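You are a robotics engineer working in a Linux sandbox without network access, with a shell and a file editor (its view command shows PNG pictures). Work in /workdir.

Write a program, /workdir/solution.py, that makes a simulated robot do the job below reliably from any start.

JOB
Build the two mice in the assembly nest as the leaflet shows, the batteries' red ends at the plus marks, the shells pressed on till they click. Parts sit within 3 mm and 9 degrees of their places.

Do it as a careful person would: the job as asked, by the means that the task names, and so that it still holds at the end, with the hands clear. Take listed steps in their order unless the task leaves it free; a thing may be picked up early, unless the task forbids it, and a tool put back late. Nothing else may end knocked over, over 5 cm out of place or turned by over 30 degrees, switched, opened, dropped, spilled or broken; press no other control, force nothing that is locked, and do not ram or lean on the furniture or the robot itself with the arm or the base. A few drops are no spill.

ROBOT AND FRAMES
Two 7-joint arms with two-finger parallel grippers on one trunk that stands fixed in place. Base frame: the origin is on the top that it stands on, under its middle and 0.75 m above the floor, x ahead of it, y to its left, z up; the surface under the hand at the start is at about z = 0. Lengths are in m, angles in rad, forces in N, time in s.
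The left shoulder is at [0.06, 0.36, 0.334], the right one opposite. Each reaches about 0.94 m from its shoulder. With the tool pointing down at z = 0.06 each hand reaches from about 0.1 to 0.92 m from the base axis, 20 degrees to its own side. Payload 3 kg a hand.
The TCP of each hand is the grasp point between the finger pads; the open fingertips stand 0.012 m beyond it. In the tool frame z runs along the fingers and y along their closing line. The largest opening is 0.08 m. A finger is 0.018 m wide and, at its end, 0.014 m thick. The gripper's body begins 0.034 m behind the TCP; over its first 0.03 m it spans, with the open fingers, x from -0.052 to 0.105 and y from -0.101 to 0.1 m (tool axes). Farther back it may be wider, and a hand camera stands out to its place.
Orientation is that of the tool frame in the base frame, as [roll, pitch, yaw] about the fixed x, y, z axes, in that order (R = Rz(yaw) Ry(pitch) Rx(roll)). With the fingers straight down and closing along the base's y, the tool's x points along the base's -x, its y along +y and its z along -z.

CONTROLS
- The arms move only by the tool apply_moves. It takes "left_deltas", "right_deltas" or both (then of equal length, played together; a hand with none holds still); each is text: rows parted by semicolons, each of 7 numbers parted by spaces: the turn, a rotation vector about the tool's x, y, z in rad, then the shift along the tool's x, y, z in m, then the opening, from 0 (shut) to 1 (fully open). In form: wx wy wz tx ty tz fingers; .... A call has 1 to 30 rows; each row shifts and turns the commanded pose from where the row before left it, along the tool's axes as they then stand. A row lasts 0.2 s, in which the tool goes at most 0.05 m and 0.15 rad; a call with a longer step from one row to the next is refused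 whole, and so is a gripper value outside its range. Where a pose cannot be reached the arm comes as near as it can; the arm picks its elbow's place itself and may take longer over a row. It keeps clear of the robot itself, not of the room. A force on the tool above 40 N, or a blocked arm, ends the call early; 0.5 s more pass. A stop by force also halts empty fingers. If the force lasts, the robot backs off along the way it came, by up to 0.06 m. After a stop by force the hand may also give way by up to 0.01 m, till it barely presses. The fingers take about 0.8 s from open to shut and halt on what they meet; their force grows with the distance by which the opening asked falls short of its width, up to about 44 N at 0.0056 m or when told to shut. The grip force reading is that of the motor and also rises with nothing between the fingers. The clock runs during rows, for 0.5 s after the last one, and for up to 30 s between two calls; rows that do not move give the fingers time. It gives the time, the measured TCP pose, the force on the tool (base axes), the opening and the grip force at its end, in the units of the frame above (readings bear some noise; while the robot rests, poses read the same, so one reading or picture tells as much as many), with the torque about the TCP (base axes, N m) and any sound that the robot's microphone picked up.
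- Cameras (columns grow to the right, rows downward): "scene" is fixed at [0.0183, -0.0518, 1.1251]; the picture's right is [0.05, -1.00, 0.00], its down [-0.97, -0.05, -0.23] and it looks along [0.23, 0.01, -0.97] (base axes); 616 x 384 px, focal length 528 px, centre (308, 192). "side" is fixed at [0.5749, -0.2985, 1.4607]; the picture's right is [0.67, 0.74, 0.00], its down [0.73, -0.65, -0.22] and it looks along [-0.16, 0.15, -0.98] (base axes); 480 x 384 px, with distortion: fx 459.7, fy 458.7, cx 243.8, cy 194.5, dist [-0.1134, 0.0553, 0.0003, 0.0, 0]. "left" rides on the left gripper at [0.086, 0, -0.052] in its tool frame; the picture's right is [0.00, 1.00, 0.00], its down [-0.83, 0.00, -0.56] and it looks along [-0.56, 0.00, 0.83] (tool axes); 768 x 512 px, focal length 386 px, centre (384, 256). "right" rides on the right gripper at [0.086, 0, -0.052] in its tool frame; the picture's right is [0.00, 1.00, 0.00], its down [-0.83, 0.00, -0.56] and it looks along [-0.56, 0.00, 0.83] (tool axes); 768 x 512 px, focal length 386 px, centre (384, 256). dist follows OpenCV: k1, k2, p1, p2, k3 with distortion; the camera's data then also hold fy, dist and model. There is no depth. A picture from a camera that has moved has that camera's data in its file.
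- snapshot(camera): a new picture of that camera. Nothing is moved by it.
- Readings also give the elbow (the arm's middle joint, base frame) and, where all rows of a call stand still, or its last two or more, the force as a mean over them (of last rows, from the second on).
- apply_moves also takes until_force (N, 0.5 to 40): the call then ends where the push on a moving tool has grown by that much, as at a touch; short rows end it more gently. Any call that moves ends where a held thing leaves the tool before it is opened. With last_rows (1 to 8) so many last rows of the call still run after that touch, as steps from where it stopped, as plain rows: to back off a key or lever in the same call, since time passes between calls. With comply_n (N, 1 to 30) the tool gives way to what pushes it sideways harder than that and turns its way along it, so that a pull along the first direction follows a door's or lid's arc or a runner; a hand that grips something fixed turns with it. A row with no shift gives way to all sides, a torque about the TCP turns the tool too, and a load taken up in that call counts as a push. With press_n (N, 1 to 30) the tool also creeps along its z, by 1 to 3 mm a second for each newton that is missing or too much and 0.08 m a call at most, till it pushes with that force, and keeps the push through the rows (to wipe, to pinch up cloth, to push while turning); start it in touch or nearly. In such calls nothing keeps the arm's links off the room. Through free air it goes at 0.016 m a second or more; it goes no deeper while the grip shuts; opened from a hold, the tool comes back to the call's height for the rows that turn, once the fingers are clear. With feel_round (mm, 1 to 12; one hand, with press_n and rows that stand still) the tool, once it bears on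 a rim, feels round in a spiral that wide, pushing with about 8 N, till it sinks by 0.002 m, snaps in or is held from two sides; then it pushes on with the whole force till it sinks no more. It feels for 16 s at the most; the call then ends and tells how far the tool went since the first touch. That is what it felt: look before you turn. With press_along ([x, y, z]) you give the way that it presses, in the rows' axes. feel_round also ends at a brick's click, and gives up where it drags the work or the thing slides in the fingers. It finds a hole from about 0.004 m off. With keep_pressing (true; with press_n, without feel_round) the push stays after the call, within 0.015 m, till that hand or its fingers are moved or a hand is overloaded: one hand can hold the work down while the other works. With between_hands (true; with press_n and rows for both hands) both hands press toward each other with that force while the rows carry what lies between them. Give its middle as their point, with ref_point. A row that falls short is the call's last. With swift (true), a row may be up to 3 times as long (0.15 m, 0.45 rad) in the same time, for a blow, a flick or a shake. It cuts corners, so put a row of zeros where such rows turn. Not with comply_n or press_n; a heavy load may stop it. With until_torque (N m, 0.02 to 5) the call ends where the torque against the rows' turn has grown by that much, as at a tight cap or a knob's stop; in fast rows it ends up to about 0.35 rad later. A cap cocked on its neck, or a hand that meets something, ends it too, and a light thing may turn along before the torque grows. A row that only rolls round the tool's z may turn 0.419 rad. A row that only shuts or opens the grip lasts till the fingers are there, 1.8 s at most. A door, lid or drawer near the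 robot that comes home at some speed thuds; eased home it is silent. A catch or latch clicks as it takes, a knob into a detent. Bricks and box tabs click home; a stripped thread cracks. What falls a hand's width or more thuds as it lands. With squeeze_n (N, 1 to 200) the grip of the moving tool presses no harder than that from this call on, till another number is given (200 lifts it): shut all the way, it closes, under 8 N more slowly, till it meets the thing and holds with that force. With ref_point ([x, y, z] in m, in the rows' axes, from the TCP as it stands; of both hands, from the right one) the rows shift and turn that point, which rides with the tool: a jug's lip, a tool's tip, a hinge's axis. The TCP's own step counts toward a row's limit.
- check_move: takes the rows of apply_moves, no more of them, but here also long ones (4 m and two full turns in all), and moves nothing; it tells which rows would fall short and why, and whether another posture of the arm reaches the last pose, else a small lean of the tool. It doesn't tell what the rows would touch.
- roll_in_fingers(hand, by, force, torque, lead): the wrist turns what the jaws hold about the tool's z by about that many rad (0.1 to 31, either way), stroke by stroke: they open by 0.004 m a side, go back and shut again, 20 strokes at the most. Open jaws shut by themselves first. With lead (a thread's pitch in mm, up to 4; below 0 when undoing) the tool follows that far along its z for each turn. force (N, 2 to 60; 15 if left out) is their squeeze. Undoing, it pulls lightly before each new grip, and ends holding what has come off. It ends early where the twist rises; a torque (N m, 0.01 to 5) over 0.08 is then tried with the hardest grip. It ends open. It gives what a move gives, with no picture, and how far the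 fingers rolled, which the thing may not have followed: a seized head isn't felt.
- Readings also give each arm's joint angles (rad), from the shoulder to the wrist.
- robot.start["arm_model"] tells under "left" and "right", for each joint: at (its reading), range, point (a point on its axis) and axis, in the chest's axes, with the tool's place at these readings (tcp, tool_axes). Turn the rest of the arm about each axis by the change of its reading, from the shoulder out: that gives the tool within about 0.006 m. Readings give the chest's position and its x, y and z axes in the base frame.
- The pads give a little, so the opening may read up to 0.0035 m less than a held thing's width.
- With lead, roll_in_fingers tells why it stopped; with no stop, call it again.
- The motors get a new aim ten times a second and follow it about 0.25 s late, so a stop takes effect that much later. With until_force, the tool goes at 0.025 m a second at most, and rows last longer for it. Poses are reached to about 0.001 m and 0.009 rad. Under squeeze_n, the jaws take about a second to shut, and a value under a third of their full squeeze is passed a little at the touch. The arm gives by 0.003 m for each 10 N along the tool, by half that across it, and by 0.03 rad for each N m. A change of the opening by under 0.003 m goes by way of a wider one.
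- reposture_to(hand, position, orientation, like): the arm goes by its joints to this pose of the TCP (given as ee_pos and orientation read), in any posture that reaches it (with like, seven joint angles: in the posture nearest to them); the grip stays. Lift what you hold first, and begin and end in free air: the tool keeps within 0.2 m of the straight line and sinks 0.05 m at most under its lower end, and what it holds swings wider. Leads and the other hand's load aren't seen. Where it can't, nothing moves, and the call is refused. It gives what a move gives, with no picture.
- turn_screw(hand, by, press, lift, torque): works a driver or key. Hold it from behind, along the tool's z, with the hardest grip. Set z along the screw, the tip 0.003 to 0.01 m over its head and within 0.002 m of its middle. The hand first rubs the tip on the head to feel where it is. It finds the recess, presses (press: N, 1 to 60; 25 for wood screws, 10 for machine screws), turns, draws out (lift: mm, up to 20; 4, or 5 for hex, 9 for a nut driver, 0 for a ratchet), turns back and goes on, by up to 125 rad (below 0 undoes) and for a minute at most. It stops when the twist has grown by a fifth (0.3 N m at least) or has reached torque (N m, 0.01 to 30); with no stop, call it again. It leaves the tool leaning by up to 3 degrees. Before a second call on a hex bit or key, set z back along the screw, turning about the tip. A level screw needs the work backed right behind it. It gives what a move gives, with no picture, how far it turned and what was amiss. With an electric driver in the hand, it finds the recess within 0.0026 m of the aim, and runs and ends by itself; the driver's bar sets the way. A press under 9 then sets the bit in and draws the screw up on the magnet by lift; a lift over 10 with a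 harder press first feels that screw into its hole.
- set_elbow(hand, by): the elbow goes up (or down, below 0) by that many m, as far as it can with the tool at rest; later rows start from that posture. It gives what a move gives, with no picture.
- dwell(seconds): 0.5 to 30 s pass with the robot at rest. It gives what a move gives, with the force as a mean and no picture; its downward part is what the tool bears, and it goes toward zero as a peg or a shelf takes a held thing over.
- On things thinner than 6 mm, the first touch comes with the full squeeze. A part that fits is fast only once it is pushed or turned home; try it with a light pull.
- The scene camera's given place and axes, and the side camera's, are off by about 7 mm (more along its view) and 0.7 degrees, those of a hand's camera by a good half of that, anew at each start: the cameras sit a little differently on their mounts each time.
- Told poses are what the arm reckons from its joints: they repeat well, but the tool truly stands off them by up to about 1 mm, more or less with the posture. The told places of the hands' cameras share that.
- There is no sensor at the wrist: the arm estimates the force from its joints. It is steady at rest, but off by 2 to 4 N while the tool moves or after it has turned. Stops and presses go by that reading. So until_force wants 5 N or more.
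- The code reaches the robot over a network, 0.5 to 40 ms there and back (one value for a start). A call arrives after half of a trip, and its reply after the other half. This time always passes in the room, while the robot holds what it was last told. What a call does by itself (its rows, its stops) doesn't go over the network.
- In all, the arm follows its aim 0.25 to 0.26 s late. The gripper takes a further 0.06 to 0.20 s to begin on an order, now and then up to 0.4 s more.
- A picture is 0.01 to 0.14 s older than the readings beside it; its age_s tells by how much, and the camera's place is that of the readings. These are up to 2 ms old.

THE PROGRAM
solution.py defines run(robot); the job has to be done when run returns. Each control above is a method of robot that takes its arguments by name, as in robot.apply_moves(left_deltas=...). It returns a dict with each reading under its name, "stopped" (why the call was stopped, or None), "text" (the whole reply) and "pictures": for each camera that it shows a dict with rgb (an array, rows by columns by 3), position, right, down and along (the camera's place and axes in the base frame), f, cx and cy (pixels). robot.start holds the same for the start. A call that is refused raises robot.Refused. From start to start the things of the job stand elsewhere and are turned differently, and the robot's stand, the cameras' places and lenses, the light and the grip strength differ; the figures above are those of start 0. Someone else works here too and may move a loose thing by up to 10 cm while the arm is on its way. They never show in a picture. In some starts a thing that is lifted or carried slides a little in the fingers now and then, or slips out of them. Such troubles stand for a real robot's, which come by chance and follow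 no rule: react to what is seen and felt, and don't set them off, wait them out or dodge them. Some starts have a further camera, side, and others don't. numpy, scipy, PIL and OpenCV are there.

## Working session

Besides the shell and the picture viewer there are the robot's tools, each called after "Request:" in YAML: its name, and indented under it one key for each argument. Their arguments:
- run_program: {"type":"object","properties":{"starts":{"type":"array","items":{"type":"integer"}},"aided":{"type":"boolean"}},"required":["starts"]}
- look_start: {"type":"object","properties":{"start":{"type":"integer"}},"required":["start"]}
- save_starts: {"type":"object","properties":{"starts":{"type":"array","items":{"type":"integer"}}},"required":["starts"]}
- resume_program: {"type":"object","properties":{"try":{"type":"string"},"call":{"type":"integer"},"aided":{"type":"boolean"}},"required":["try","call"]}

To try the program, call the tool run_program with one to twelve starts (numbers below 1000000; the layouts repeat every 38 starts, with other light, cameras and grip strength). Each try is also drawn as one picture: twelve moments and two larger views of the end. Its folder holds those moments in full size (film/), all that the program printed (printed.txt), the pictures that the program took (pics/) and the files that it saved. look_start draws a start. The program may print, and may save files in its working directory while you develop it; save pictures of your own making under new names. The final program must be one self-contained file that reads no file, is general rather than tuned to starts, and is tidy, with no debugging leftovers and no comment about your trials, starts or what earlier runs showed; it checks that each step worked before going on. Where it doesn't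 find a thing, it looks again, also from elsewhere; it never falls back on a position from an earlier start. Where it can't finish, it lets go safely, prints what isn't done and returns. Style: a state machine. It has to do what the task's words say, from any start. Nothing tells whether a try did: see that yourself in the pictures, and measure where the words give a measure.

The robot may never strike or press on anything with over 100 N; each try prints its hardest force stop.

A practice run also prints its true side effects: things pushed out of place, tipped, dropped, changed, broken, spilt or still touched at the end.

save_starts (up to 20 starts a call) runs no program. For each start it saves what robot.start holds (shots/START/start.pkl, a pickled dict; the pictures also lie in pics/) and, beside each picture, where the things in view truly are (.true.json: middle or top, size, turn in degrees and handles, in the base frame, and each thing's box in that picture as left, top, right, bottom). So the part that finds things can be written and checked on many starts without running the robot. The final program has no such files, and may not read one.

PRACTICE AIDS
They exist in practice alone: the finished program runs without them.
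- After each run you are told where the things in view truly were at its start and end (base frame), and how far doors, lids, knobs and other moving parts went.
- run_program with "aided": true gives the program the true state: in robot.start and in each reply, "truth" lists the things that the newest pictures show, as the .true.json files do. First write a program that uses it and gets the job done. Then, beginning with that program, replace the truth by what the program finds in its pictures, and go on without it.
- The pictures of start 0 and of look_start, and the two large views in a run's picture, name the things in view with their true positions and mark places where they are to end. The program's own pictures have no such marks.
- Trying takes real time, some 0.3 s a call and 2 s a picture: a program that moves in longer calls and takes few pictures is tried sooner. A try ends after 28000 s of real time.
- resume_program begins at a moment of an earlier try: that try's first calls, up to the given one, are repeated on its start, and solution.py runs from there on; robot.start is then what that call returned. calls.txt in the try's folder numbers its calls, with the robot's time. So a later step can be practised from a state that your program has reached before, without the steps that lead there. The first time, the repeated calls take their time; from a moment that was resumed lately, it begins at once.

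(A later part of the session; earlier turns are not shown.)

```bash
cd /workdir/dev; sed -n 1,270p src/j_job.py
```

```text
# ---------------------------------------------------------------- the job

SURVEY_VIEWS = {"left": ((0.36, 0.55, 0), (0.38, 0.3, 0), (0.33, 0.08, 0)),     # the camera's x, y and sideways tilt
                "right": ((0.33, -0.13, 0), (0.38, -0.34, 0), (0.38, -0.39, -28))}
NUDGES = np.array([(0, 0, 0), (0, 0, 0), (1.2, 0, 0), (-1.2, 0, 0)]) * MM     # where to aim, try by try, along the tool's axes
SWEEPS = ((0.32, (0.18, 0.47), 4), (0.22, (0.12, 0.3, 0.5), 6))     # searches of the bench: distance, x of the rows, columns
SLIPS = [shift(x * MM, 0, z * MM) @ about(0.6 * TIP * UP, turn("y", swing))     # how a part may have slid between the pads
         for xs, zs, swings in (((0, -5, 5), (0, 5, 9), (0,)), ((0, -5, 5), (5,), (-12, 12)), ((0,), (7,), (-24, 24)))
         for x, z, swing in itertools.product(xs, zs, swings)]
PATIENCE = 16       # setbacks in a row before giving up


class State(Enum):
    SURVEY = auto()     # find the nest, the leaflet and the parts from high up
    CHOOSE = auto()     # decide which part comes next
    SEARCH = auto()     # look elsewhere for a part that is missing
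    EXAMINE = auto()    # look closely at the part and its neighbours
    PLAN = auto()       # choose arm and grip, or something to move out of the way first
    SHOVE = auto()      # push a part out of a tight place
    GRASP = auto()
    INSPECT = auto()    # measure how the part lies in the fingers, and decide where it goes
    ALIGN = auto()      # carry it there and line it up
    LOWER = auto()      # lower it by feel, and press a shell till it clicks
    RELEASE = auto()
    PRESS = auto()      # press on a shell that hasn't clicked yet
    CHECK = auto()      # see that it sits in its place
    RECOVER = auto()    # get clear after a setback
    FINISH = auto()
    DONE = auto()


class Job:
    def __init__(self, robot):
        self.rig = Rig(robot)
        self.troubles = Setback, robot.Refused, ValueError      # the last from a picture with nothing in it to fit
        self.space = self.rig.space
        self.bench = Bench(self.space)
        self.planner = Planner(self.space, self.bench)
        self.steps = [dict(step) for step in STEPS]     # what is still to be built
        self.arm = self.rig.arms[0]                     # the arm at work
        self.part, self.colours = None, []              # the part in hand, and the mice that may take it (none: set it aside)
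        self.pick = self.put = None
        self.search_views, self.given_up = [], set()    # where to look for what is missing, and kinds that weren't found
        self.second_views = []                          # a view from the side that didn't agree with the one from above
        self.surveys = self.sweeps = self.setbacks = self.tries = self.presses = 0

    def run(self):
        state = State.SURVEY
        while state is not State.DONE:
            try:
                state = getattr(self, state.name.lower())()
            except self.troubles as trouble:
                print(f"Setback in {state.name}: {trouble}")
                self.setbacks += 0.4 if state is State.EXAMINE else 1
                state = State.RECOVER if self.setbacks < PATIENCE else State.FINISH

    # ------------------------------------------------------------ looking round

    def survey(self):
        if self.surveys == 4:
            return State.FINISH
        aside = np.array([(0, 0), (-0.05, 0.06), (0.02, 0.11), (-0.03, 0.03)][self.surveys])
        self.surveys += 1
        for arm in self.rig.arms:
            self.rig.move(arm, shift(z=max(0.38 - arm.pose[2, 3], 0)) @ arm.aim, pace=0.04, rest=0)
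        views = []
        for arm in self.rig.arms:
            for *spot, tilt in SURVEY_VIEWS[arm.name]:
                cameras = [shift(*spot + aside, 0.43) @ turn("x", tilt) @ turn("z", yaw) @ turn("x", 180) for yaw in (0, 180)]
                views.append(self.view_from([arm], cameras, 0, park=bool(views)))
        self.bench.scan(views, list(self.bench.things))
        if not (self.bench.of(NEST) and self.bench.of(LEAFLET)):
            print("The nest or the leaflet isn't found; looking again.")
            return State.SURVEY
        self.space.lay_out(self.bench.nest, *self.bench.of(LEAFLET))
        view = self.look_at(self.bench.nest.centre, 0.24)
        self.refit(self.bench.nest, view, (4, 4, 0.7, 0.2, 0.2, 0.5), (12, 4, 2))
        self.refresh(view, self.bench.nest.centre, 0.15)
        return State.CHOOSE

    def view_from(self, arms, cameras, costs, park=True):
        """A view from the handiest of these camera poses."""
        ways = [(cost + 0.3 * (arm is not self.arm), joints, pose, arm) for arm in arms
                for cost, joints, pose in self.rig.ways_to(arm, np.array(cameras) @ inverse(arm.mount), costs)[:1]]
        if not ways:
            raise Setback("no arm can look there")
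        _, joints, pose, arm = min(ways, key=lambda way: way[0] + self.planner.spoilt[way[3]])
        self.use(arm, park)
        self.planner.spoilt[arm] += 1
        self.rig.swing(arm, joints, pose)
        self.planner.spoilt[arm] -= 1
        self.rig.open_up(arm)
        return self.rig.look(arm)

    def look_at(self, point, distance):
        options = list(itertools.product((1, 1.25, 1.6), range(0, 360, 30), (0, -17, -34, -46, 17)))
        cameras = [shift(*point[:2]) @ turn("z", yaw) @ turn("x", tilt) @ shift(z=distance * further) @ turn("x", 180)
                   for further, yaw, tilt in options]
        return self.view_from(self.rig.arms, cameras, [4 * (further - 1) + abs(tilt) / 40 for further, _, tilt in options])

    def use(self, arm, park=True):
        if park:
            self.rig.park(self.space.other(arm))
        self.arm = arm

    def refit(self, thing, view, slack, reaches, also=()):
        others = scene_of(self.bench.around(thing.centre, thing.mesh.radius, thing) + list(also))
        thing.pose, thing.score = fit(thing.mesh, thing.pose, [view], others, slack, reaches)

    def refit_host(self, host, view, also=()):
        """Fit a mouse or the nest afresh; where it shows badly it may have been nudged, so try round about as well."""
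        home, fits = host.pose, []
        for x, y in ((0, 0), (-2.5, 0), (2.5, 0), (0, -2.5), (0, 2.5)):
            host.pose = shift(x * MM, y * MM) @ home
            self.refit(host, view, (1.5, 1.5, 0.6, 0.3, 0.3, 1), (8, 4, 2), also)
            fits.append((host.score - 0.06 * bool(x or y), host.pose))
            if fits[0][0] > 0.25:
                break
        host.score, host.pose = max(fits, key=lambda found: found[0])

    def refresh(self, view, point, reach, stale=()):
        """Find afresh the loose things that a view shows round a point, and any that are missing."""
        hidden = view.covered(view.fingers)
        stale = list(stale)
        for thing in self.bench.parts + self.bench.of(HOLDER):
            column, row = np.clip(view.project(thing.points), 0, np.array(hidden.shape[::-1]) - 1).astype(int).T
            if hidden[row, column].mean() < 0.1 and np.linalg.norm(thing.centre - point) < reach:
                stale.append(thing)
        found = self.bench.scan([view] + self.second_views, set(stale), (point[:2] - reach, point[:2] + reach))
        for thing in set(stale):
            if self.bench.missing()[thing.kind] and not coincides(thing, [other for other in found if other.kind is thing.kind]):
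                self.miss(thing.kind, thing.centre)
        return found

    def miss(self, kind, point):
        """Note that a part is gone from where it was, so that the search begins there."""
        self.bench.upset.add(kind)
        self.search_views[:0] = [(point * (1, 1, 0), distance) for distance in (0.2, 0.3)]

    def dismiss(self, part):
        """Forget a part that seems to have been something else."""
        self.bench.things.remove(part)
        self.bench.ghosts.append(part)
        self.miss(part.kind, part.centre)
        self.second_views = []

    def search(self):
        if not self.search_views:
            if self.sweeps == len(SWEEPS):
                self.given_up.update(self.bench.missing())
                return State.CHOOSE
            distance, rows, columns = SWEEPS[self.sweeps]
            points = [np.array([x, self.bench.nest.centre[1] + y, 0]) for x in rows for y in np.linspace(-0.42, 0.42, columns)]
            points.sort(key=lambda point: np.linalg.norm(point - self.arm.pose[:3, 3]))
            self.search_views = [(point, distance) for point in points]
            self.sweeps += 1
            self.bench.upset.update(self.bench.missing())
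            self.bench.ghosts.clear()
        point, distance = self.search_views.pop(0)
        self.refresh(self.look_at(point, distance), point, 0.85 * distance)
        return State.CHOOSE

    # ------------------------------------------------------------ deciding

    def choose(self):
        if not self.steps:
            return State.FINISH
        if set(self.bench.missing()) - self.given_up:
            return State.SEARCH
        step = self.steps[0]
        in_nest = [part for part in self.bench.parts if part.kind not in step.values() and lies_over(part, self.bench.nest)
                   and (part.kind is not WHEEL or WHEEL in self.bench.upset)]
        choices = [(part, []) for part in in_nest] or [(part, [colour for colour in step if step[colour] is part.kind])
                                                       for part in self.bench.of(*step.values())]
        if not choices:
            return State.FINISH
        picks = [self.planner.fetch(*choice) for choice in choices]
        costs = [(pick.cost + 0.5 * (pick.arm is not self.arm) if pick else 100) - 200 * lies_over(part, self.bench.nest)
                 for pick, (part, _) in zip(picks, choices)]
        best = int(np.argmin(costs))
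        self.part, self.colours = choices[best]
        self.arm = picks[best].arm if picks[best] else self.arm
        return State.EXAMINE

    def examine(self):
        expected, kind, point = self.part, self.part.kind, self.part.centre
        view = self.look_at(point, 0.19)
        for mouse in nearby(self.bench.mice.values(), point, 0):
            self.refit(mouse, view, (2, 2, 0.7, 0.3, 0.3, 1.5), (8, 4, 2))
        found = [thing for thing in self.refresh(view, point, 0.14, [expected]) if thing.kind is kind]
        self.part = min(found, key=lambda thing: np.linalg.norm(thing.centre - point), default=None)
        if not self.part:
            self.bench.ghosts.append(expected)
            raise Setback(f"the {kind.name} isn't where it was")
        if np.linalg.norm(self.part.centre - point) > 0.04:
            raise Setback(f"the {kind.name} seems to lie elsewhere")
        if self.part.score < kind.plain - 0.1 * self.sweeps:
            self.dismiss(self.part)
            raise Setback(f"what seemed to be a {kind.name} doesn't look like one from close by")
        return self.judge(self.colours) or State.PLAN

    def plan(self):
        obstacle = self.planner.burden(self.part)
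        self.pick = None if obstacle else self.planner.fetch(self.part, self.colours) or self.planner.snatch(self.part)
        if self.pick:
            return State.GRASP
        remedy = obstacle or self.planner.remedy(self.part, self.colours)
        if not remedy:
            raise Setback(f"there is no way to grip the {self.part.kind.name}")
        self.setbacks += 0.5
        if isinstance(remedy, Reach):
            self.pick = remedy
            return State.SHOVE
        self.part, self.colours = remedy, []
        return State.EXAMINE

    def shove(self):
        reach, arm, rig = self.pick, self.pick.arm, self.rig
        self.planner.spoilt[arm, round(np.arctan2(*reach.push[1::-1, 3]) / DEG) % 360] += 2
        self.touch_down(reach, 0)
        if arm.pose[2, 3] > reach.pose[2, 3] + 0.002:
            raise Setback(f"the fingers met something beside the {self.part.kind.name}")
        start = arm.aim
        rig.slide(arm, reach.push @ start, pace=0.004, until_force=10)
        way = (arm.pose - start)[:3, 3] * (1, 1, 0)
        self.part.pose = shift(*0.8 * way) @ self.part.pose
        self.bench.upset.add(self.part.kind)
        rig.slide(arm, shift(*-0.004 * unit(way)) @ arm.aim, pace=0.002, rest=0, until_force=8)
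        self.lift()
        return State.EXAMINE

    def travel(self, reach):
        self.planner.missed.append(reach)
        self.rig.swing(reach.arm, reach.joints, reach.raised)
        self.planner.missed.pop()

    def touch_down(self, reach, beyond):
        """Bring the empty fingers down by feel to a pose, or so far beyond it."""
        arm, rig = reach.arm, self.rig
        self.second_views = []
        self.lift()
        self.use(arm)
        rig.jaws(arm, reach.gap)
        self.travel(reach)
        rig.move(arm, shift(z=0.012 if beyond else 0.03) @ reach.pose, until_force=10)
        rig.slide(arm, shift(z=-beyond) @ reach.pose, pace=0.001 if beyond else 0.004, until_force=7)

    # ------------------------------------------------------------ picking up

    def grasp(self):
        part, pick, arm, rig = self.part, self.pick, self.pick.arm, self.rig
        self.use(arm)
        self.planner.spoilt[arm, pick.grip] += 2
        self.planner.spoilt[arm] += 0.5
        hover, opening = shift(z=min(0.045, pick.rise)) @ pick.pose, min(pick.grip.span + pick.gap, OPEN)
        rig.jaws(arm, OPEN if self.space.admits(fingers_at(hover, OPEN)) else opening)
        self.travel(pick)
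        rig.move(arm, hover, until_force=10)
        before, aslant = part.pose, lean(part.pose) > 3 * DEG
        view = rig.look(arm)
        self.refit(part, view, (2, 2, 1.5, 3, 3, 3) if aslant else (2, 2, 0.35, 0.4, 0.4, 3), (12, 4, 2))
        part.pose = upright(part.kind, part.pose, UP)
        others = self.bench.around(part.centre, 0.02, part)
        score = part.score + (0 if part.kind.clicks else max(tell_tale(part.kind, view, part.pose, others), -0.25))
        wanted = part.kind.shows * (0.7 if part.kind in self.bench.upset else 1) - 0.08 * len(self.second_views)
        if score < wanted or gap(before, part.pose)[0] > 0.006:
            part.pose = before
            if self.second_views and part.kind in self.bench.upset:
                self.dismiss(part)
            else:
```

```bash
cd /workdir/dev; sed -n 271,520p src/j_job.py
```

```text
                self.second_views = [view]
            self.planner.spoilt[arm, pick.grip] -= 1.5
            raise Setback(f"the {part.kind.name} doesn't show where it lay")
        self.second_views = []
        pose = gripping(part, pick.grip)
        arm.opening = opening
        rig.move(arm, shift(z=0.028) @ pose, rest=4, until_force=10)
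        rig.slide(arm, pose, pace=0.004, until_force=7)
        if arm.pose[2, 3] > pose[2, 3] + 0.002:
            raise Setback(f"the fingers stopped {(arm.pose[2, 3] - pose[2, 3]) / MM:.0f} mm above the {part.kind.name}")
        if pick.grip.span > pick.grip.width + MM:      # pads that stand askew first turn the part gently
            rig.jaws(arm, 0, 4)
        rig.jaws(arm, 0, part.kind.squeeze)
        if not pick.grip.width - 0.004 < arm.width < pick.grip.span + 0.002:
            width = arm.width
            rig.jaws(arm, opening)
            if width < 0.002 and part.kind in self.bench.upset:
                self.dismiss(part)
            raise Setback(f"the fingers shut to {width / MM:.1f} mm on the {part.kind.name}")
        square = arm.width < (pick.grip.width + pick.grip.span) / 2
        nominal = pick.grip.held if square else inverse(pick.grip.tool)
        arm.grip = pose_of(step_of(inverse(arm.pose) @ part.pose @ pick.grip.tool) * (1, 0, 1, 0, 1, 0)) @ nominal
        arm.load, self.tries, self.presses = part, 0, 0
        self.bench.things.remove(part)
        self.planner.spoilt[arm, pick.grip] -= 1.5
        self.planner.spoilt[arm] -= 0.5
        if pick.push is not None:
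            rig.slide(arm, pick.push @ pose, pace=0.002, until_force=10)
        rig.move(arm, shift(z=pick.rise) @ arm.aim)
        return State.INSPECT

    def measure_grip(self, view):
        """Fit the held part; gives how far it has shifted in the fingers."""
        arm, part = self.arm, self.part
        if arm.width < 0.002:
            raise Setback(f"the {part.kind.name} has left the fingers")
        before, middle = arm.grip, shift(*part.mesh.centre)
        others, axes = scene_of(self.bench.around(apply(arm.pose @ before, part.mesh.centre), 0.15)), arm.pose[:3, :3]

        def attempt(slip, slack, reaches, doubt):
            pose, score = fit(part.mesh, arm.pose @ slip @ before, [view], others, slack, reaches, axes)
            grip = upright(part.kind, inverse(arm.pose) @ pose, -UP)
            distance, angle = gap(upright(part.kind, before, -UP) @ middle, grip @ middle)
            return score - doubt * (0.03 + part.kind.wary * (distance / 0.05 + angle / (250 * DEG))), score, grip

        fits = [attempt(shift(), (1, 0.4, 0.5, 1, 1.5, 1.2), (4, 2, 2), 0)]
        fits += [attempt(slip, (2, 0.5, 2, 2, 6, 3), (12, 4, 2), 1) for slip in SLIPS]
        _, part.score, arm.grip = max(fits, key=lambda found: found[0])
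        part.pose = arm.pose @ arm.grip
        points = part.mesh.centre[None] if part.kind.round else part.mesh.points
        return np.linalg.norm(apply(arm.grip, points) - apply(before, points), axis=1).max()

    def inspect(self):
        self.measure_grip(self.rig.look(self.arm))
        doubtful = self.part.score < 0.3 or self.tries >= len(NUDGES)
        self.put = self.planner.destination(replace(self.pick, joints=self.arm.joints), [] if doubtful else self.colours)
        if not self.put:
            raise Setback(f"there is no way to put the {self.part.kind.name} down")
        return State.ALIGN

    # ------------------------------------------------------------ putting down

    def goal(self):
        """The tool's pose that brings the held part to its place."""
        return self.put.target @ inverse(self.arm.grip)

    def align(self):
        arm, put, rig = self.arm, self.put, self.rig
        self.travel(put)
        if not rig.slide(arm, shift(z=self.part.kind.hover) @ self.goal(), until_force=10):
            self.tries += 2
            raise Setback(f"the {self.part.kind.name} met something above its place")
        view = rig.look(arm)
        if self.measure_grip(view) > 0.003:
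            raise Setback(f"the {self.part.kind.name} has shifted in the fingers")
        if put.host:
            self.refit_host(put.host, view, [self.part])
        return State.LOWER

    def lower(self):
        arm, put, kind, rig = self.arm, self.put, self.part.kind, self.rig
        goal = shift(z=put.drop) @ self.goal()
        aim = goal @ shift(*NUDGES[self.tries % len(NUDGES)])
        self.tries += 1
        rig.sounds.clear()
        near = 0.01 - put.drop / 2
        if rig.slide(arm, shift(z=kind.hover - put.drop) @ aim, shift(z=near) @ aim, pace=0.005, until_force=8):
            aim = shift(*0.7 * (arm.aim - arm.pose)[:2, 3]) @ aim
            rig.slide(arm, shift(z=near) @ aim, shift(z=-0.005 + put.drop / 3) @ aim, pace=0.001, rest=0, until_force=6)
        clicks = kind.clicks and put.colour

        def height():
            return arm.pose[2, 3] - goal[2, 3]

        if clicks and height() < 0.0045 and not self.heard_click():
            rig.slide(arm, shift(z=-0.015) @ arm.pose, pace=0.001, rest=0, until_force=22)
        elif not clicks and height() > 0.0015:
            rig.slide(arm, shift(z=-height() - 0.004) @ arm.pose, pace=0.001, rest=0, until_force=9)
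        if arm.width < 0.002:
            raise Setback(f"the {kind.name} has left the fingers")
        low, high = (-0.0037 - put.drop, 0.002) if put.host and not clicks else (-np.inf, 0.0045)
        if not low < height() < high and self.tries < 2 * len(NUDGES) and not self.heard_click():
            raise Setback(f"the {kind.name} came to rest {height() / MM:+.1f} mm off its height")
        return State.RELEASE

    def heard_click(self):
        return self.part.kind.clicks and any(word in str(self.rig.sounds) for word in ("snap", "click"))

    def let_go(self, gap):
        arm = self.arm
        push = arm.pose[2, 3] - arm.aim[2, 3]
        if push > 0.002:
            self.rig.slide(arm, shift(z=push - MM) @ arm.aim, pace=0.005)
        self.part.pose = arm.pose @ arm.grip
        self.bench.things.append(self.part)
        arm.load = None
        self.rig.jaws(arm, arm.width + gap)

    def release(self):
        arm, put, part = self.arm, self.put, self.part
        self.let_go(put.gap)
        part.pose = put.target
        self.rig.move(arm, shift(z=0.01) @ arm.aim, pace=0.004, rest=0)
        if put.colour:
            return State.CHECK
        if lean(part.pose) > 3 * DEG:
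            self.bench.upset.add(part.kind)
        self.planner.spoilt[part.kind] += 3
        self.setbacks += 0.5
        self.lift()
        return State.CHOOSE

    def press(self):
        arm, rig = self.put.arm, self.rig
        self.presses += 1
        rig.sounds.clear()
        self.touch_down(self.put, 0.008)
        for force in (20, 30):
            if not self.heard_click():
                rig.slide(arm, shift(z=-0.02) @ arm.pose, pace=0.001, rest=0, until_force=force)
        rig.move(arm, shift(z=0.005) @ arm.pose, rest=0)
        return State.CHECK

    def check(self):
        arm, put, part = self.arm, self.put, self.part
        self.rig.move(arm, shift(z=0.025) @ arm.aim)
        self.rig.open_up(arm)
        view = self.rig.look(arm)
        self.refit_host(put.host, view)
        part.pose = put.target
        if not self.heard_click():
            self.refit(part, view, (2, 2, 1.5, 2, 2, 3), (10, 4, 2))
        shows = self.heard_click() or part.score > 0.3 or part.score + likeness(view, part.mesh, part.pose) > 0.7
        state = shows and self.judge([put.colour])
        if not state:
            self.bench.upset.add(part.kind)
            raise Setback(f"the {part.kind.name} doesn't seem to sit in its place")
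        self.lift()
        return state

    def judge(self, colours):
        """What follows if the part lies at its place in one of these mice: the next part, or pressing it home."""
        part, middle = self.part, shift(*self.part.mesh.centre)
        for colour, twin in itertools.product(colours, part.kind.twins):
            host = self.bench.mice.get(colour, self.bench.nest)
            distance, angle = gap(host.pose @ part.kind.seat @ twin @ middle, upright(part.kind, part.pose, UP) @ middle)
            if part.kind.clicks and not self.heard_click():
                on_seat = distance < 0.006 and angle < 9 * DEG
                self.put = self.planner.pressing(part, colour) if on_seat and self.presses < 2 else None
                return self.put and State.PRESS
            if distance < 0.0025 and angle < 6 * DEG:
                self.count_in(colour)
                return State.CHOOSE
        return None

    def count_in(self, colour):
        part, bench = self.part, self.bench
        bench.things.remove(part)
        bench.built.append(part)
        if colour in bench.mice:
            bench.mice[colour].mesh = bench.mice[colour].mesh.joined(part.mesh, part.kind.seat)
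        else:
            bench.mice[colour] = replace(part)
        del self.steps[0][colour]
        self.steps = [step for step in self.steps if step]
        self.planner.spoilt.clear()
        self.planner.missed.clear()
        self.rig.sounds.clear()
        self.search_views, self.setbacks, self.sweeps, self.presses = [], 0, 0, 0
        print(f"The {colour} mouse has its {part.kind.name}.")

    # ------------------------------------------------------------ setbacks and the end

    def lift(self):
        """Rise straight up till the fingers and their load are above all that lies on the bench."""
        arm = self.arm
        lowest = min(arm.pose[2, 3] - TIP, apply(arm.pose @ arm.grip, arm.load.mesh.points)[:, 2].min() if arm.load else np.inf)
        if lowest < CARRY - 0.003:
            self.rig.move(arm, shift(z=CARRY - lowest + arm.pose[2, 3] - arm.aim[2, 3]) @ arm.aim)

    def recover(self):
        arm = self.arm
        if arm.load and arm.width < 0.002:
            self.miss(arm.load.kind, (arm.before + arm.pose)[:3, 3] / 2)
            self.bench.ghosts.clear()
            self.planner.missed.clear()
            arm.load = None
            arm.opening = arm.width
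        self.lift()
        if arm.load:
            return State.INSPECT
        return State.CHOOSE if self.bench.of(NEST) and self.bench.of(LEAFLET) else State.SURVEY

    def finish(self):
        arm = self.arm
        try:
            if arm.load:
                self.lift()
                self.put = self.planner.standing(self.pick, arm.load, arm.grip)
                if self.put:
                    self.rig.swing(arm, self.put.joints, self.put.raised)
        except self.troubles as trouble:
            print(f"Setback while putting the {self.part.kind.name} away: {trouble}")
        try:
            if arm.load:
                self.rig.slide(arm, shift(z=TIP - arm.pose[2, 3]) @ arm.pose, pace=0.004, until_force=6)
                self.let_go(0.008)
            self.lift()
            self.rig.park(arm)
            self.rig.park(self.space.other(arm))
        except self.troubles as trouble:
            print(f"Setback while withdrawing: {trouble}")
        undone = [f"the {colour} mouse's {kind.name}" for step in self.steps for colour, kind in step.items()]
        print("Not built in: " + ", ".join(undone) if undone else "Both mice are built.")
        return State.DONE


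def run(robot):
    Job(robot).run()
```

```bash
cd /workdir/dev; cat src/g_kinds.py; cat build.py; cat trace_run.py; cat ed.py
```

```text
# ---------------------------------------------------------------- kinds of things, their grips and their seats

SURE = 0.1      # grips that cost less are the ones to seat a part from, or to turn it upright


@dataclass(eq=False)
class Grip:
    tool: np.ndarray        # the tool's pose in the part's frame
    skew: np.ndarray        # the part of that by which the pads stand askew; the shutting fingers may turn it away
    width: float            # the part's width between the pads, square and askew
    span: float
    cost: float             # 0 for the surest grip

    @property
    def held(self):
        """The part's pose in the tool's frame, once it lies square between the pads."""
        return self.skew @ inverse(self.tool)


def both_ways(*angles):
    return (0, *(side * angle for angle in angles for side in (-1, 1)))


def pinch(x, tips, width, cost=0.0, y=0.0, yaw=0.0, length=17, bite=3, tilts=(0,), twists=(0,), rolls=(0,)):
    """Grips from above on a piece of this width and length at (x, y), with the fingers' lowest point at the height tips (mm).

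    The hand stands either way round; it is tilted about its closing line, twisted about the vertical and rolled sideways.
    The pads' lowest stretch, about as high as bite, is centred on the piece.
    """
    grips = []
    for way, tilt, twist, roll in itertools.product((0, 180), tilts, twists, rolls):
        square = turn("z", yaw) @ turn("y", tilt) @ turn("z", way) @ DOWN
        if square[2, 0] < -0.7:     # the camera would hang lower than the fingers
            continue
        edge = apply(square, np.c_[PAD_EDGE[:, 0], np.zeros(len(PAD_EDGE)), PAD_EDGE[:, 1]])
        spot = np.average(edge, axis=0, weights=np.exp(-edge[:, 2] / bite))
        lift = tips - edge[:, 2].min() + (width / 2 + 12) * np.sin(abs(roll) * DEG)
        square = shift(*np.array([x - spot[0], y - spot[1], lift]) * MM) @ square
        tool = about(np.array([x, y, tips + 3]) * MM, turn("z", yaw + twist) @ turn("x", roll) @ turn("z", -yaw)) @ square
        span = (width + length * np.sin(abs(twist) * DEG)) / np.cos(twist * DEG) + 6 * np.sin(abs(roll) * DEG)
        extra = 0.3 * bool(tilt) + abs(tilt) / 40 + bool(twist) + abs(twist) / 20 + abs(roll) / 8
        grips.append(Grip(tool, inverse(square) @ tool, width * MM, span * MM, cost + extra))
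    return grips


def turned_grips(grips, motion, cost=0.0):
    return [replace(grip, tool=motion @ grip.tool, cost=grip.cost + cost) for grip in grips]


def righting(grips):
    """These grips, marked as the ones to choose for a part that must be turned upright."""
    return [replace(grip, cost=SURE / 2) for grip in grips]


TILTS = both_ways(14, 24, 32, 42, 50)


def base_grips():
    grips = pinch(-5, 1.2, 57.4, tilts=TILTS) + pinch(8, 1.2, 57.1, 0.4) + pinch(-18, 1.2, 57.5, 0.6, tilts=TILTS)
    grips += pinch(-35, 9.5, 18.4, 2, tilts=TILTS) + pinch(-35, 9.5, 10.9, 2, yaw=90, tilts=TILTS)      # by the socket
    for side in (-1, 1):
        grips += pinch(-35, 9.5, 10.9, 2.5, y=4.5 * side, yaw=90) + pinch(6 + 4.5 * side, 11, 26.2, 2.5)
    return grips + pinch(-41, 9.5, 18.4, 2.5) + pinch(-35, 12.2, 18.4, 3) + pinch(-35, 12.2, 10.9, 3, yaw=90)


def board_grips():
    grips = pinch(7.95, 9.8, 14.6, length=10, tilts=both_ways(12, 25, 38), twists=both_ways(20))
    grips += pinch(7.95, 7.8, 14.6, rolls=(-13, 13), tilts=both_ways(20))
    grips += pinch(-12, 1.9, 9.9, 2.5, length=10.8, tilts=TILTS)
    for angle in (98, 106, 112, 118, 132, 148, 164, 180, 200):      # for one that lies upside down
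        over = turned_grips(pinch(12.9, -1.5, 35.7), about(np.array([12.9, 0, 4]) * MM, turn("y", angle)), angle / 100)
        grips += righting(over) if angle < 120 else over
    grips += pinch(7.95, 5.5, 10, 1, yaw=90)
    return grips + pinch(7.95, 9.8, 10, 1.2, yaw=90, length=14.6, tilts=TILTS, twists=both_ways(20))


def wheel_grips():
    grips = pinch(0, 3.6, 6.8)
    for (tilt, tips), side in itertools.product(((15, 4.9), (30, 5.7), (45, 5.9)), (-1, 1)):
        grips += turned_grips(pinch(0, tips, 6.8), turn("y", side * tilt), tilt / 40)
    for tilt in both_ways(35, 55, 70):
        grips += turned_grips(pinch(0, -3, 21.4, yaw=90), turn("x", tilt), 2)
    return grips


def battery_grips():
    grips = pinch(0, -2.2, 10, yaw=90) + pinch(0, -3.4, 10, 0.2, yaw=90, tilts=TILTS, twists=both_ways(20, 40))
    grips += pinch(0, -3.4, 43.7, 1.5, length=4, tilts=TILTS) + pinch(0, -0.8, 43.7, 1.8, length=4, tilts=TILTS)
    for side in (-1, 1):
        leaning = side * np.array([33, 51])
        grips += pinch(side * 5, -3.4, 43.7, 2.5)
        grips += pinch(side * 6, -3.6, 43.7, 2.5, length=4, tilts=leaning, twists=both_ways(15))
        grips += pinch(0, -3.4, 10, 1.5, y=side * 12, yaw=90, tilts=TILTS, twists=both_ways(25, 40))
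        grips += pinch(0, -3.6, 10, 2, y=side * 17, yaw=90, tilts=leaning, twists=both_ways(10, 20))
        grips += pinch(0, -3.6, 10, 2.5, y=side * 20, yaw=90, tilts=leaning)
    return grips


def receiver_grips():
    grips = pinch(0, 9.5, 15.6, tilts=TILTS) + pinch(0, 9.5, 7.5, 0.8, yaw=90, bite=8, tilts=TILTS)
    grips += pinch(0, 6, 15.6, length=7.5, bite=30, tilts=TILTS, twists=(-20, -10, 10, 20))
    grips += pinch(0, 5, 7.5, 0.8, yaw=90, length=15.6, bite=30, tilts=TILTS, twists=(-25, -12, 12, 25))
    over = about(14.8 * MM * UP, turn("y", 180))
    for width, yaw in ((15.6, 0), (7.5, 90)):
        grips += turned_grips(pinch(0, 12.4, width, yaw=yaw, tilts=both_ways(20)), over, 1)
    grips += righting(turned_grips(pinch(0, 12.4, 15.6, tilts=(-40, -30, 30, 40)), over))
    for side, (axis, width, yaw) in itertools.product((-90, 90), (("y", 15.6, 0), ("x", 7.5, 90))):
        lying = about(14.8 * MM * UP, turn(axis, side))
        grips += turned_grips(pinch(0, 12, width, yaw=yaw, tilts=both_ways(25)), lying, 1)
        raising = turned_grips(pinch(0, 12, width, yaw=yaw, tilts=(-50, -46, 46, 50)), shift(z=3.5 * MM) @ lying)
        grips += righting(grip for grip in raising if lean(grip.tool) > 90 * DEG)
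        for aside, (across, heading, middle) in itertools.product((0, -5, 5), ((width, yaw, 14.8), (18.2, 90 - yaw, 9.1))):
            x, y = turn("z", heading)[:2, 0] * aside        # off centre or from end to end, for one that lies close to something
            grips += turned_grips(pinch(x, middle - 2.8, across, y=y, yaw=heading), about(middle * MM * UP, turn(axis, side)), 2)
    return grips


def shell_grips(end, near):
    grips = pinch(end * near, 1.5, 57.3, tilts=TILTS, rolls=both_ways(7)) + pinch(end * 19, 1.5, 56.6, 1, tilts=TILTS)
    grips += pinch(end * near, 9.2, 57.3, 1.2, tilts=TILTS)
    grips += pinch(end * 13, 1.5, 57.3, 1, tilts=TILTS, twists=(-15, 15), length=8)
    over = about(np.array([end * 8.5, 0, 3.5]) * MM, turn("y", -end * 164))
    grips += turned_grips(pinch(end * 8.5, -2, 57.3, tilts=both_ways(20, 36)), over, 1)
    raising = turned_grips(pinch(end * 8.5, -2, 57.3, tilts=(-43, -41, 41, 43)), over)
    return grips + righting(grip for grip in raising
                            if (turn("y", end * 54) @ grip.tool)[2, 0] > 0.8 and lean(grip.tool) < 90 * DEG)


def makeshift_grips(part, cell=2 * MM):
    """Grips for a part that lies awkwardly, best first: wherever the pads would meet two sides of it that face each other."""
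    grips, size = [], int(part.mesh.radius / cell) + 6
    for yaw, tilt, roll in itertools.product(range(0, 180, 12), both_ways(22, 40), both_ways(18, 34)):
        frame = inverse(part.pose) @ shift(*part.centre) @ turn("z", yaw) @ turn("x", roll) @ turn("y", tilt) @ DOWN
        points = apply(inverse(frame), part.mesh.skin)
        sides = np.full((2, 2 * size + 1, 2 * size + 1), -1.0)      # how far it stands out toward either pad
        for side, sign in zip(sides, (1, -1)):
            np.maximum.at(side, tuple((points[:, ::2] / cell).round().astype(int).T + size), sign * points[:, 1])
        core, whole = (ndimage.maximum_filter(sides, (1, cells, cells)) for cells in (7, 11))
        slope = (np.maximum.accumulate(whole, axis=2) - core).max(0)
        width = ndimage.maximum_filter(sides.sum(0), 7)
        flaw = np.maximum(slope, core.sum(0) - width) / (1.6 * MM)
        for i, k in 2 * np.argwhere(((flaw < 1) & (width > 6 * MM) & (width < 66 * MM))[::2, ::2]):
            tool = frame @ shift((i - size) * cell, (core[0, i, k] - core[1, i, k]) / 2, (k - size) * cell - 3.3 * MM)
            cost = 3 + flaw[i, k] + abs(tilt) / 60 + abs(roll) / 40 + np.hypot(i - size, k - size) / size
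            grips += [Grip(tool @ twin, shift(), max(width[i, k] - 3 * MM, 6 * MM), core[:, i, k].sum(), cost)
                      for twin in EITHER_WAY]
    return sorted(grips, key=lambda grip: grip.cost)[::len(grips) // 3000 * 2 + 1]


@functools.cache
def fingertip_poses():
    """The tool in all its slants, with its shut fingertips just above the origin."""
    grips = pinch(0, 2, 0, tilts=both_ways(12, 20, 25, 29, 33, 42, 50), rolls=both_ways(8, 16, 24))
    slants = np.array([grip.tool for grip in grips])
    slants = slants[clearance(apply(slants, HAND_BALLS[:, :3]), HAND_BALLS[:, 3], [TABLE]) > 3 * MM]
    return np.concatenate([turn("z", yaw) @ slants for yaw in range(0, 180, 10)])


FLAT = ("y", 0)
TOPPLES = tuple(((axis, side * angle), FLAT) for axis, angle in (("x", 12), ("y", 25), ("y", 54), ("x", 45)) for side in (-1, 1))
EITHER_WAY = (shift(), turn("z", 180))


@dataclass(eq=False)
class Kind:
    name: str
    mesh: Mesh
    count: int = 1
    yaws: range = range(0, 360, 15)         # the headings to try when looking for it
    seeds: int = 4                          # how many likely places to try
    least: float = 0.6                      # the least score at which it is worth a closer look
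    plain: float = 1.0                      # the score that it should reach from close by
    shows: float = 0.45                     # the share of its edges that should show under the hand
    rests: tuple = (FLAT,)                  # the turns that give its ways of lying
    falls: tuple = ()                       # further ways of lying after a fall
    topples: tuple = TOPPLES                # slants at which it may be let go, each with the way that it then lies
    perches: bool = False                   # it may well lie aslant on other things
    round: bool = False                     # a turn about its y makes no difference
    grips: tuple = ()
    seat: np.ndarray = None                 # its place in the mouse (a base's: in its half of the nest)
    twins: tuple = (shift(),)               # turns that make no difference there
    hover: float = 0.015                    # how far above its seat it is lined up
    drop: float = 0.0                       # how far above its seat the fingers must stop
    squeeze: float = 200
    clicks: bool = False
    wary: float = 0.25                      # how much better it must fit after a slide in the fingers for that to be believed

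    def rest_at(self, pose):
        """The way of lying that is nearest to a pose."""
        return max(self.rests + self.falls,
                   key=lambda rest: max(turn(*rest)[2, :3] @ (pose @ twin)[2, :3] for twin in self.twins))


NEST = Kind("nest", nest_mesh(), yaws=range(-20, 21, 5), seeds=2)
LEAFLET = Kind("leaflet", leaflet_mesh())
HOLDER = Kind("holder", holder_mesh(), 2, range(-90, 90, 8))
CRADLE = shift(z=0.0258)    # a wheel's place in a holder

BOARD = Kind("circuit board", board_mesh(), 2, plain=0.9, perches=True, grips=board_grips(), seat=shift(0.0192, 0, 0.0105),
             falls=(("y", -148), ("y", 180), ("y", 123), ("xy", (134, -8)), ("xy", (-134, -8))), squeeze=25)
WHEEL = Kind("wheel", wheel_mesh(), 2, seeds=16, least=0.68, plain=0.8, falls=(("x", 55),), round=True, grips=wheel_grips(),
             seat=shift(0.02715, 0, 0.0251), twins=EITHER_WAY, squeeze=25, wary=4)
BATTERY = Kind("battery", battery_mesh(), 2, plain=1.15, perches=True, round=True, grips=battery_grips(),
               seat=shift(-0.016, 0, 0.0132), hover=0.02, drop=0.0053, squeeze=25, wary=1)
RECEIVER = Kind("receiver", receiver_mesh(), 2, range(0, 360, 20), seeds=8, least=0.85, shows=0.1,
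                rests=(FLAT, ("y", 90)), falls=(("x", 90), ("y", 180)),
                topples=((("x", 12), FLAT), (("y", 120), ("y", 90)), (("x", 115), ("x", 90))),
                grips=receiver_grips(), seat=shift(-0.035, 0, 0.008), twins=EITHER_WAY, hover=0.013, wary=4)

COLOURS = {"white": 0.055, "blue": -0.055}      # each mouse's half of the nest
BASES = {colour: Kind(f"{colour} base", base_mesh(colour), shows=0.35, grips=base_grips(), seat=shift(y=y, z=0.0198), hover=0.022)
         for colour, y in COLOURS.items()}
SHELLS, COVERS = ({colour: Kind(f"{colour} {name}", shell_mesh(colour, end), plain=1.05, shows=0.3, grips=shell_grips(end, near),
                                falls=(("y", end * 164), ("y", end * 110), ("y", -end * 90)),
                                seat=shift(z=0.0068), hover=0.035, clicks=True)
                   for colour in COLOURS}
                  for name, end, near in (("button shell", 1, 11.5), ("battery cover", -1, 9.5)))

# The leaflet's steps, each with the kind of part for either mouse.
STEPS = [BASES, *(dict.fromkeys(COLOURS, kind) for kind in (BOARD, WHEEL, BATTERY, RECEIVER)), SHELLS, COVERS]

# Things are looked for in this order, so that the plainer ones are blanked out for the rest.
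SEARCH_ORDER = [[NEST], [LEAFLET], [HOLDER], [BOARD], [*BASES.values(), *SHELLS.values(), *COVERS.values()],
                [WHEEL], [BATTERY], [RECEIVER]]


def upright(kind, pose, up):
    """A pose with a round part turned about its axle so that its z points as far up as it can."""
    return pose @ turn("y", np.arctan2(pose[:3, 0] @ up, pose[:3, 2] @ up) / DEG) if kind.round else pose
"""python build.py [dev] : writes /workdir/solution.py (plain), or the logging wrapper round dev/built.py"""
import glob,sys
HEAD='''"""Builds two mice in the assembly nest, as the leaflet shows.

Both hand cameras find the parts by fitting drawn models to their pictures. A state machine (Job) then takes the
leaflet's steps in order: it looks at a part, grips it, measures it in the fingers, lines it up, lowers it by feel
and checks that it sits. Parts that lie in the way or awkwardly are first set down on a free spot.
"""
'''
src=HEAD+'\n\n\n'.join(open(f).read().strip('\n') for f in sorted(glob.glob('/workdir/dev/src/*.py')))+'\n'
open('/workdir/dev/built.py','w').write(src)
open('/workdir/solution.py','w').write("import sys; sys.path.insert(0,'/workdir/dev')\nfrom trace_run import run\n" if sys.argv[1:] else src)
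"""logging wrapper: trace.txt, rec.pkl (calls+replies), fits.pkl (what was fitted in which picture)"""
import re, built as S, dbg, pickle, time, os, sys, numpy as np, traceback, builtins, cv2
dbg.bind(S); d6=dbg.d6
np.set_printoptions(suppress=True,linewidth=200,precision=1)
class Rec:
    def __init__(s,robot,log): s.r=robot; s.start=robot.start; s.Refused=robot.Refused; s.calls=[]; s.log=log; s.pics=0; s.truth=None; s.wait=0
    def __getattr__(s,k):
        f=getattr(s.r,k)
        def g(**kw):
            t=time.time()
            try: r=f(**kw)
            except s.Refused as e: s.calls.append((k,kw,str(e))); s.log('   REFUSED',k,kw.get('hand'),np.round(kw.get('position',0),3)*1e3,e); raise
            s.wait+=time.time()-t; q=dict(r); q['real']=time.time()-t
            if k=='snapshot':
                s.pics+=1; s.truth=r.get('truth'); q['pictures']={c:{**p,'rgb':cv2.imencode('.png',p['rgb'])[1]} for c,p in r['pictures'].items()}
            s.calls.append((k,kw,q))
            if r.get('stopped') and 'force on the tool changed' not in r['stopped'] or r.get('heard'): s.log('   call',len(s.calls),k,r.get('stopped'),r.get('heard'))
            return r
        return g
def run(robot,out='.',quiet=True,hook=None):
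    f=open(out+'/trace.txt','w'); T0=time.time(); fits=[]; cur=['']; setbacks=[]
    def log(*a): builtins.print(*a,file=f,flush=True)
    def pr(*a):
        log('>>',*a)
        if not str(a[0]).startswith('The white mouse has') and not str(a[0]).startswith('The blue mouse has'): setbacks.append('[%d] %s'%(len(rec.calls),str(a[0])[:110]))
    S.print=pr; rec=Rec(robot,log); job=S.Job(rec); J=S.Job
    def tr(t):
        c=[u for u in rec.truth or [] if u['name']==dbg.TN.get(t.kind.name) and 'centre' in u]
        if not c: return ''
        u=min(c,key=lambda u:np.linalg.norm(u['centre']-t.centre)); return 'truth-est %s tilt %s/%.0f'%((u['centre']-t.centre)*1e3,u['tilt'],np.degrees(S.lean(t.pose)))
    def keep(tag,t,view,others=()): fits.append((rec.pics,cur[0]+' '+tag,t.kind.name,t.mesh if t in job.bench.mice.values() else None,t.pose.copy(),view.pose,job.arm.pose,job.arm.width,[(o.kind.name,o.pose.copy()) for o in others]))
    def refit(thing,view,slack,reaches,also=()):
        p=thing.pose; J.refit(job,thing,view,slack,reaches,also); log('   refit',thing.kind.name,d6(p,thing.pose),'%.2f'%thing.score,'pic',rec.pics,tr(thing)); keep('refit',thing,view,also)
    def measure(view):
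        g=job.arm.grip; r=J.measure_grip(job,view); s=S.step_of(job.arm.grip@S.inverse(g)); c=job.part.mesh.centre
        log('   grip',(S.apply(job.arm.grip,c)-S.apply(g,c))*1e3,np.degrees(s[3:]),'moved %.1f score %.2f w %.1f'%(r*1e3,job.part.score,job.arm.width*1e3),'pic',rec.pics,tr(job.part)); keep('held',job.part,view); return r
    def refresh(view,point,reach,stale=()):
        r=J.refresh(job,view,point,reach,stale); log('   found','; '.join('%s %.2f'%(t.kind.name,t.score) for t in r),'pic',rec.pics)
        for t in r: keep('found',t,view)
        return r
    job.refit,job.measure_grip,job.refresh=refit,measure,refresh
    def wrap(name):
        def g():
            cur[0]=name; log(name.upper(),'call',len(rec.calls),'t %.0f'%(time.time()-T0),job.part.kind.name if job.part and name not in('choose','search') else '')
            try: return getattr(J,name)(job)
            finally:
                if name=='plan' and job.pick and job.pick.push is not None: log('   shove',job.pick.arm.name,job.pick.push[:3,3]*1e3,job.pick.pose[:3,3]*1e3,job.pick.pose[:3,2],job.pick.gap)
                elif name=='plan' and job.pick: log('   pick',job.pick.arm.name,'grip %d cost %.1f total %.1f gap %.0f'%((job.part.kind.grips+[job.pick.grip]).index(job.pick.grip),job.pick.grip.cost,job.pick.cost,job.pick.gap*1e3),job.part.centre*1e3,job.colours,job.pick.joints,tr(job.part))
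                if name=='inspect' and job.put: log('   put',job.put.colour,'cost %.1f'%job.put.cost,job.put.pose[:3,3]*1e3,job.put.joints)
                if name=='lower': log('   lowered',d6(job.goal(),job.arm.pose),job.rig.sounds)
                if name=='survey': log('   things','; '.join('%s %.2f'%(t.kind.name,t.score) for t in job.bench.things))
        return g
    for st in S.State:
        if st.name!='DONE': setattr(job,st.name.lower(),wrap(st.name.lower()))
    m=re.search(r'start(\d+)',os.getcwd()); N=int(m[1]) if m else 0
    if 380<=N<760: import x_drop; x_drop.install(job,S,log,N)
    try: hook(job,log) if hook else job.run()
    except Exception: log(traceback.format_exc()); setbacks.append(traceback.format_exc()[-500:])
    finally:
        if out=='.': pickle.dump((robot.start,rec.calls),open('rec.pkl','wb'))
        pickle.dump(fits,open(out+'/fits.pkl','wb'))
        builtins.print('\n'.join(setbacks[:5]+setbacks[5:][-2:]),'| real %.0fs wait %.0fs'%(time.time()-T0,rec.wait))
def sub(f,a,b):
    import glob
    f,=glob.glob('/workdir/dev/src/'+f+'*'); s=open(f).read(); assert s.count(a)==1,(f,a,s.count(a)); open(f,'w').write(s.replace(a,b))
```

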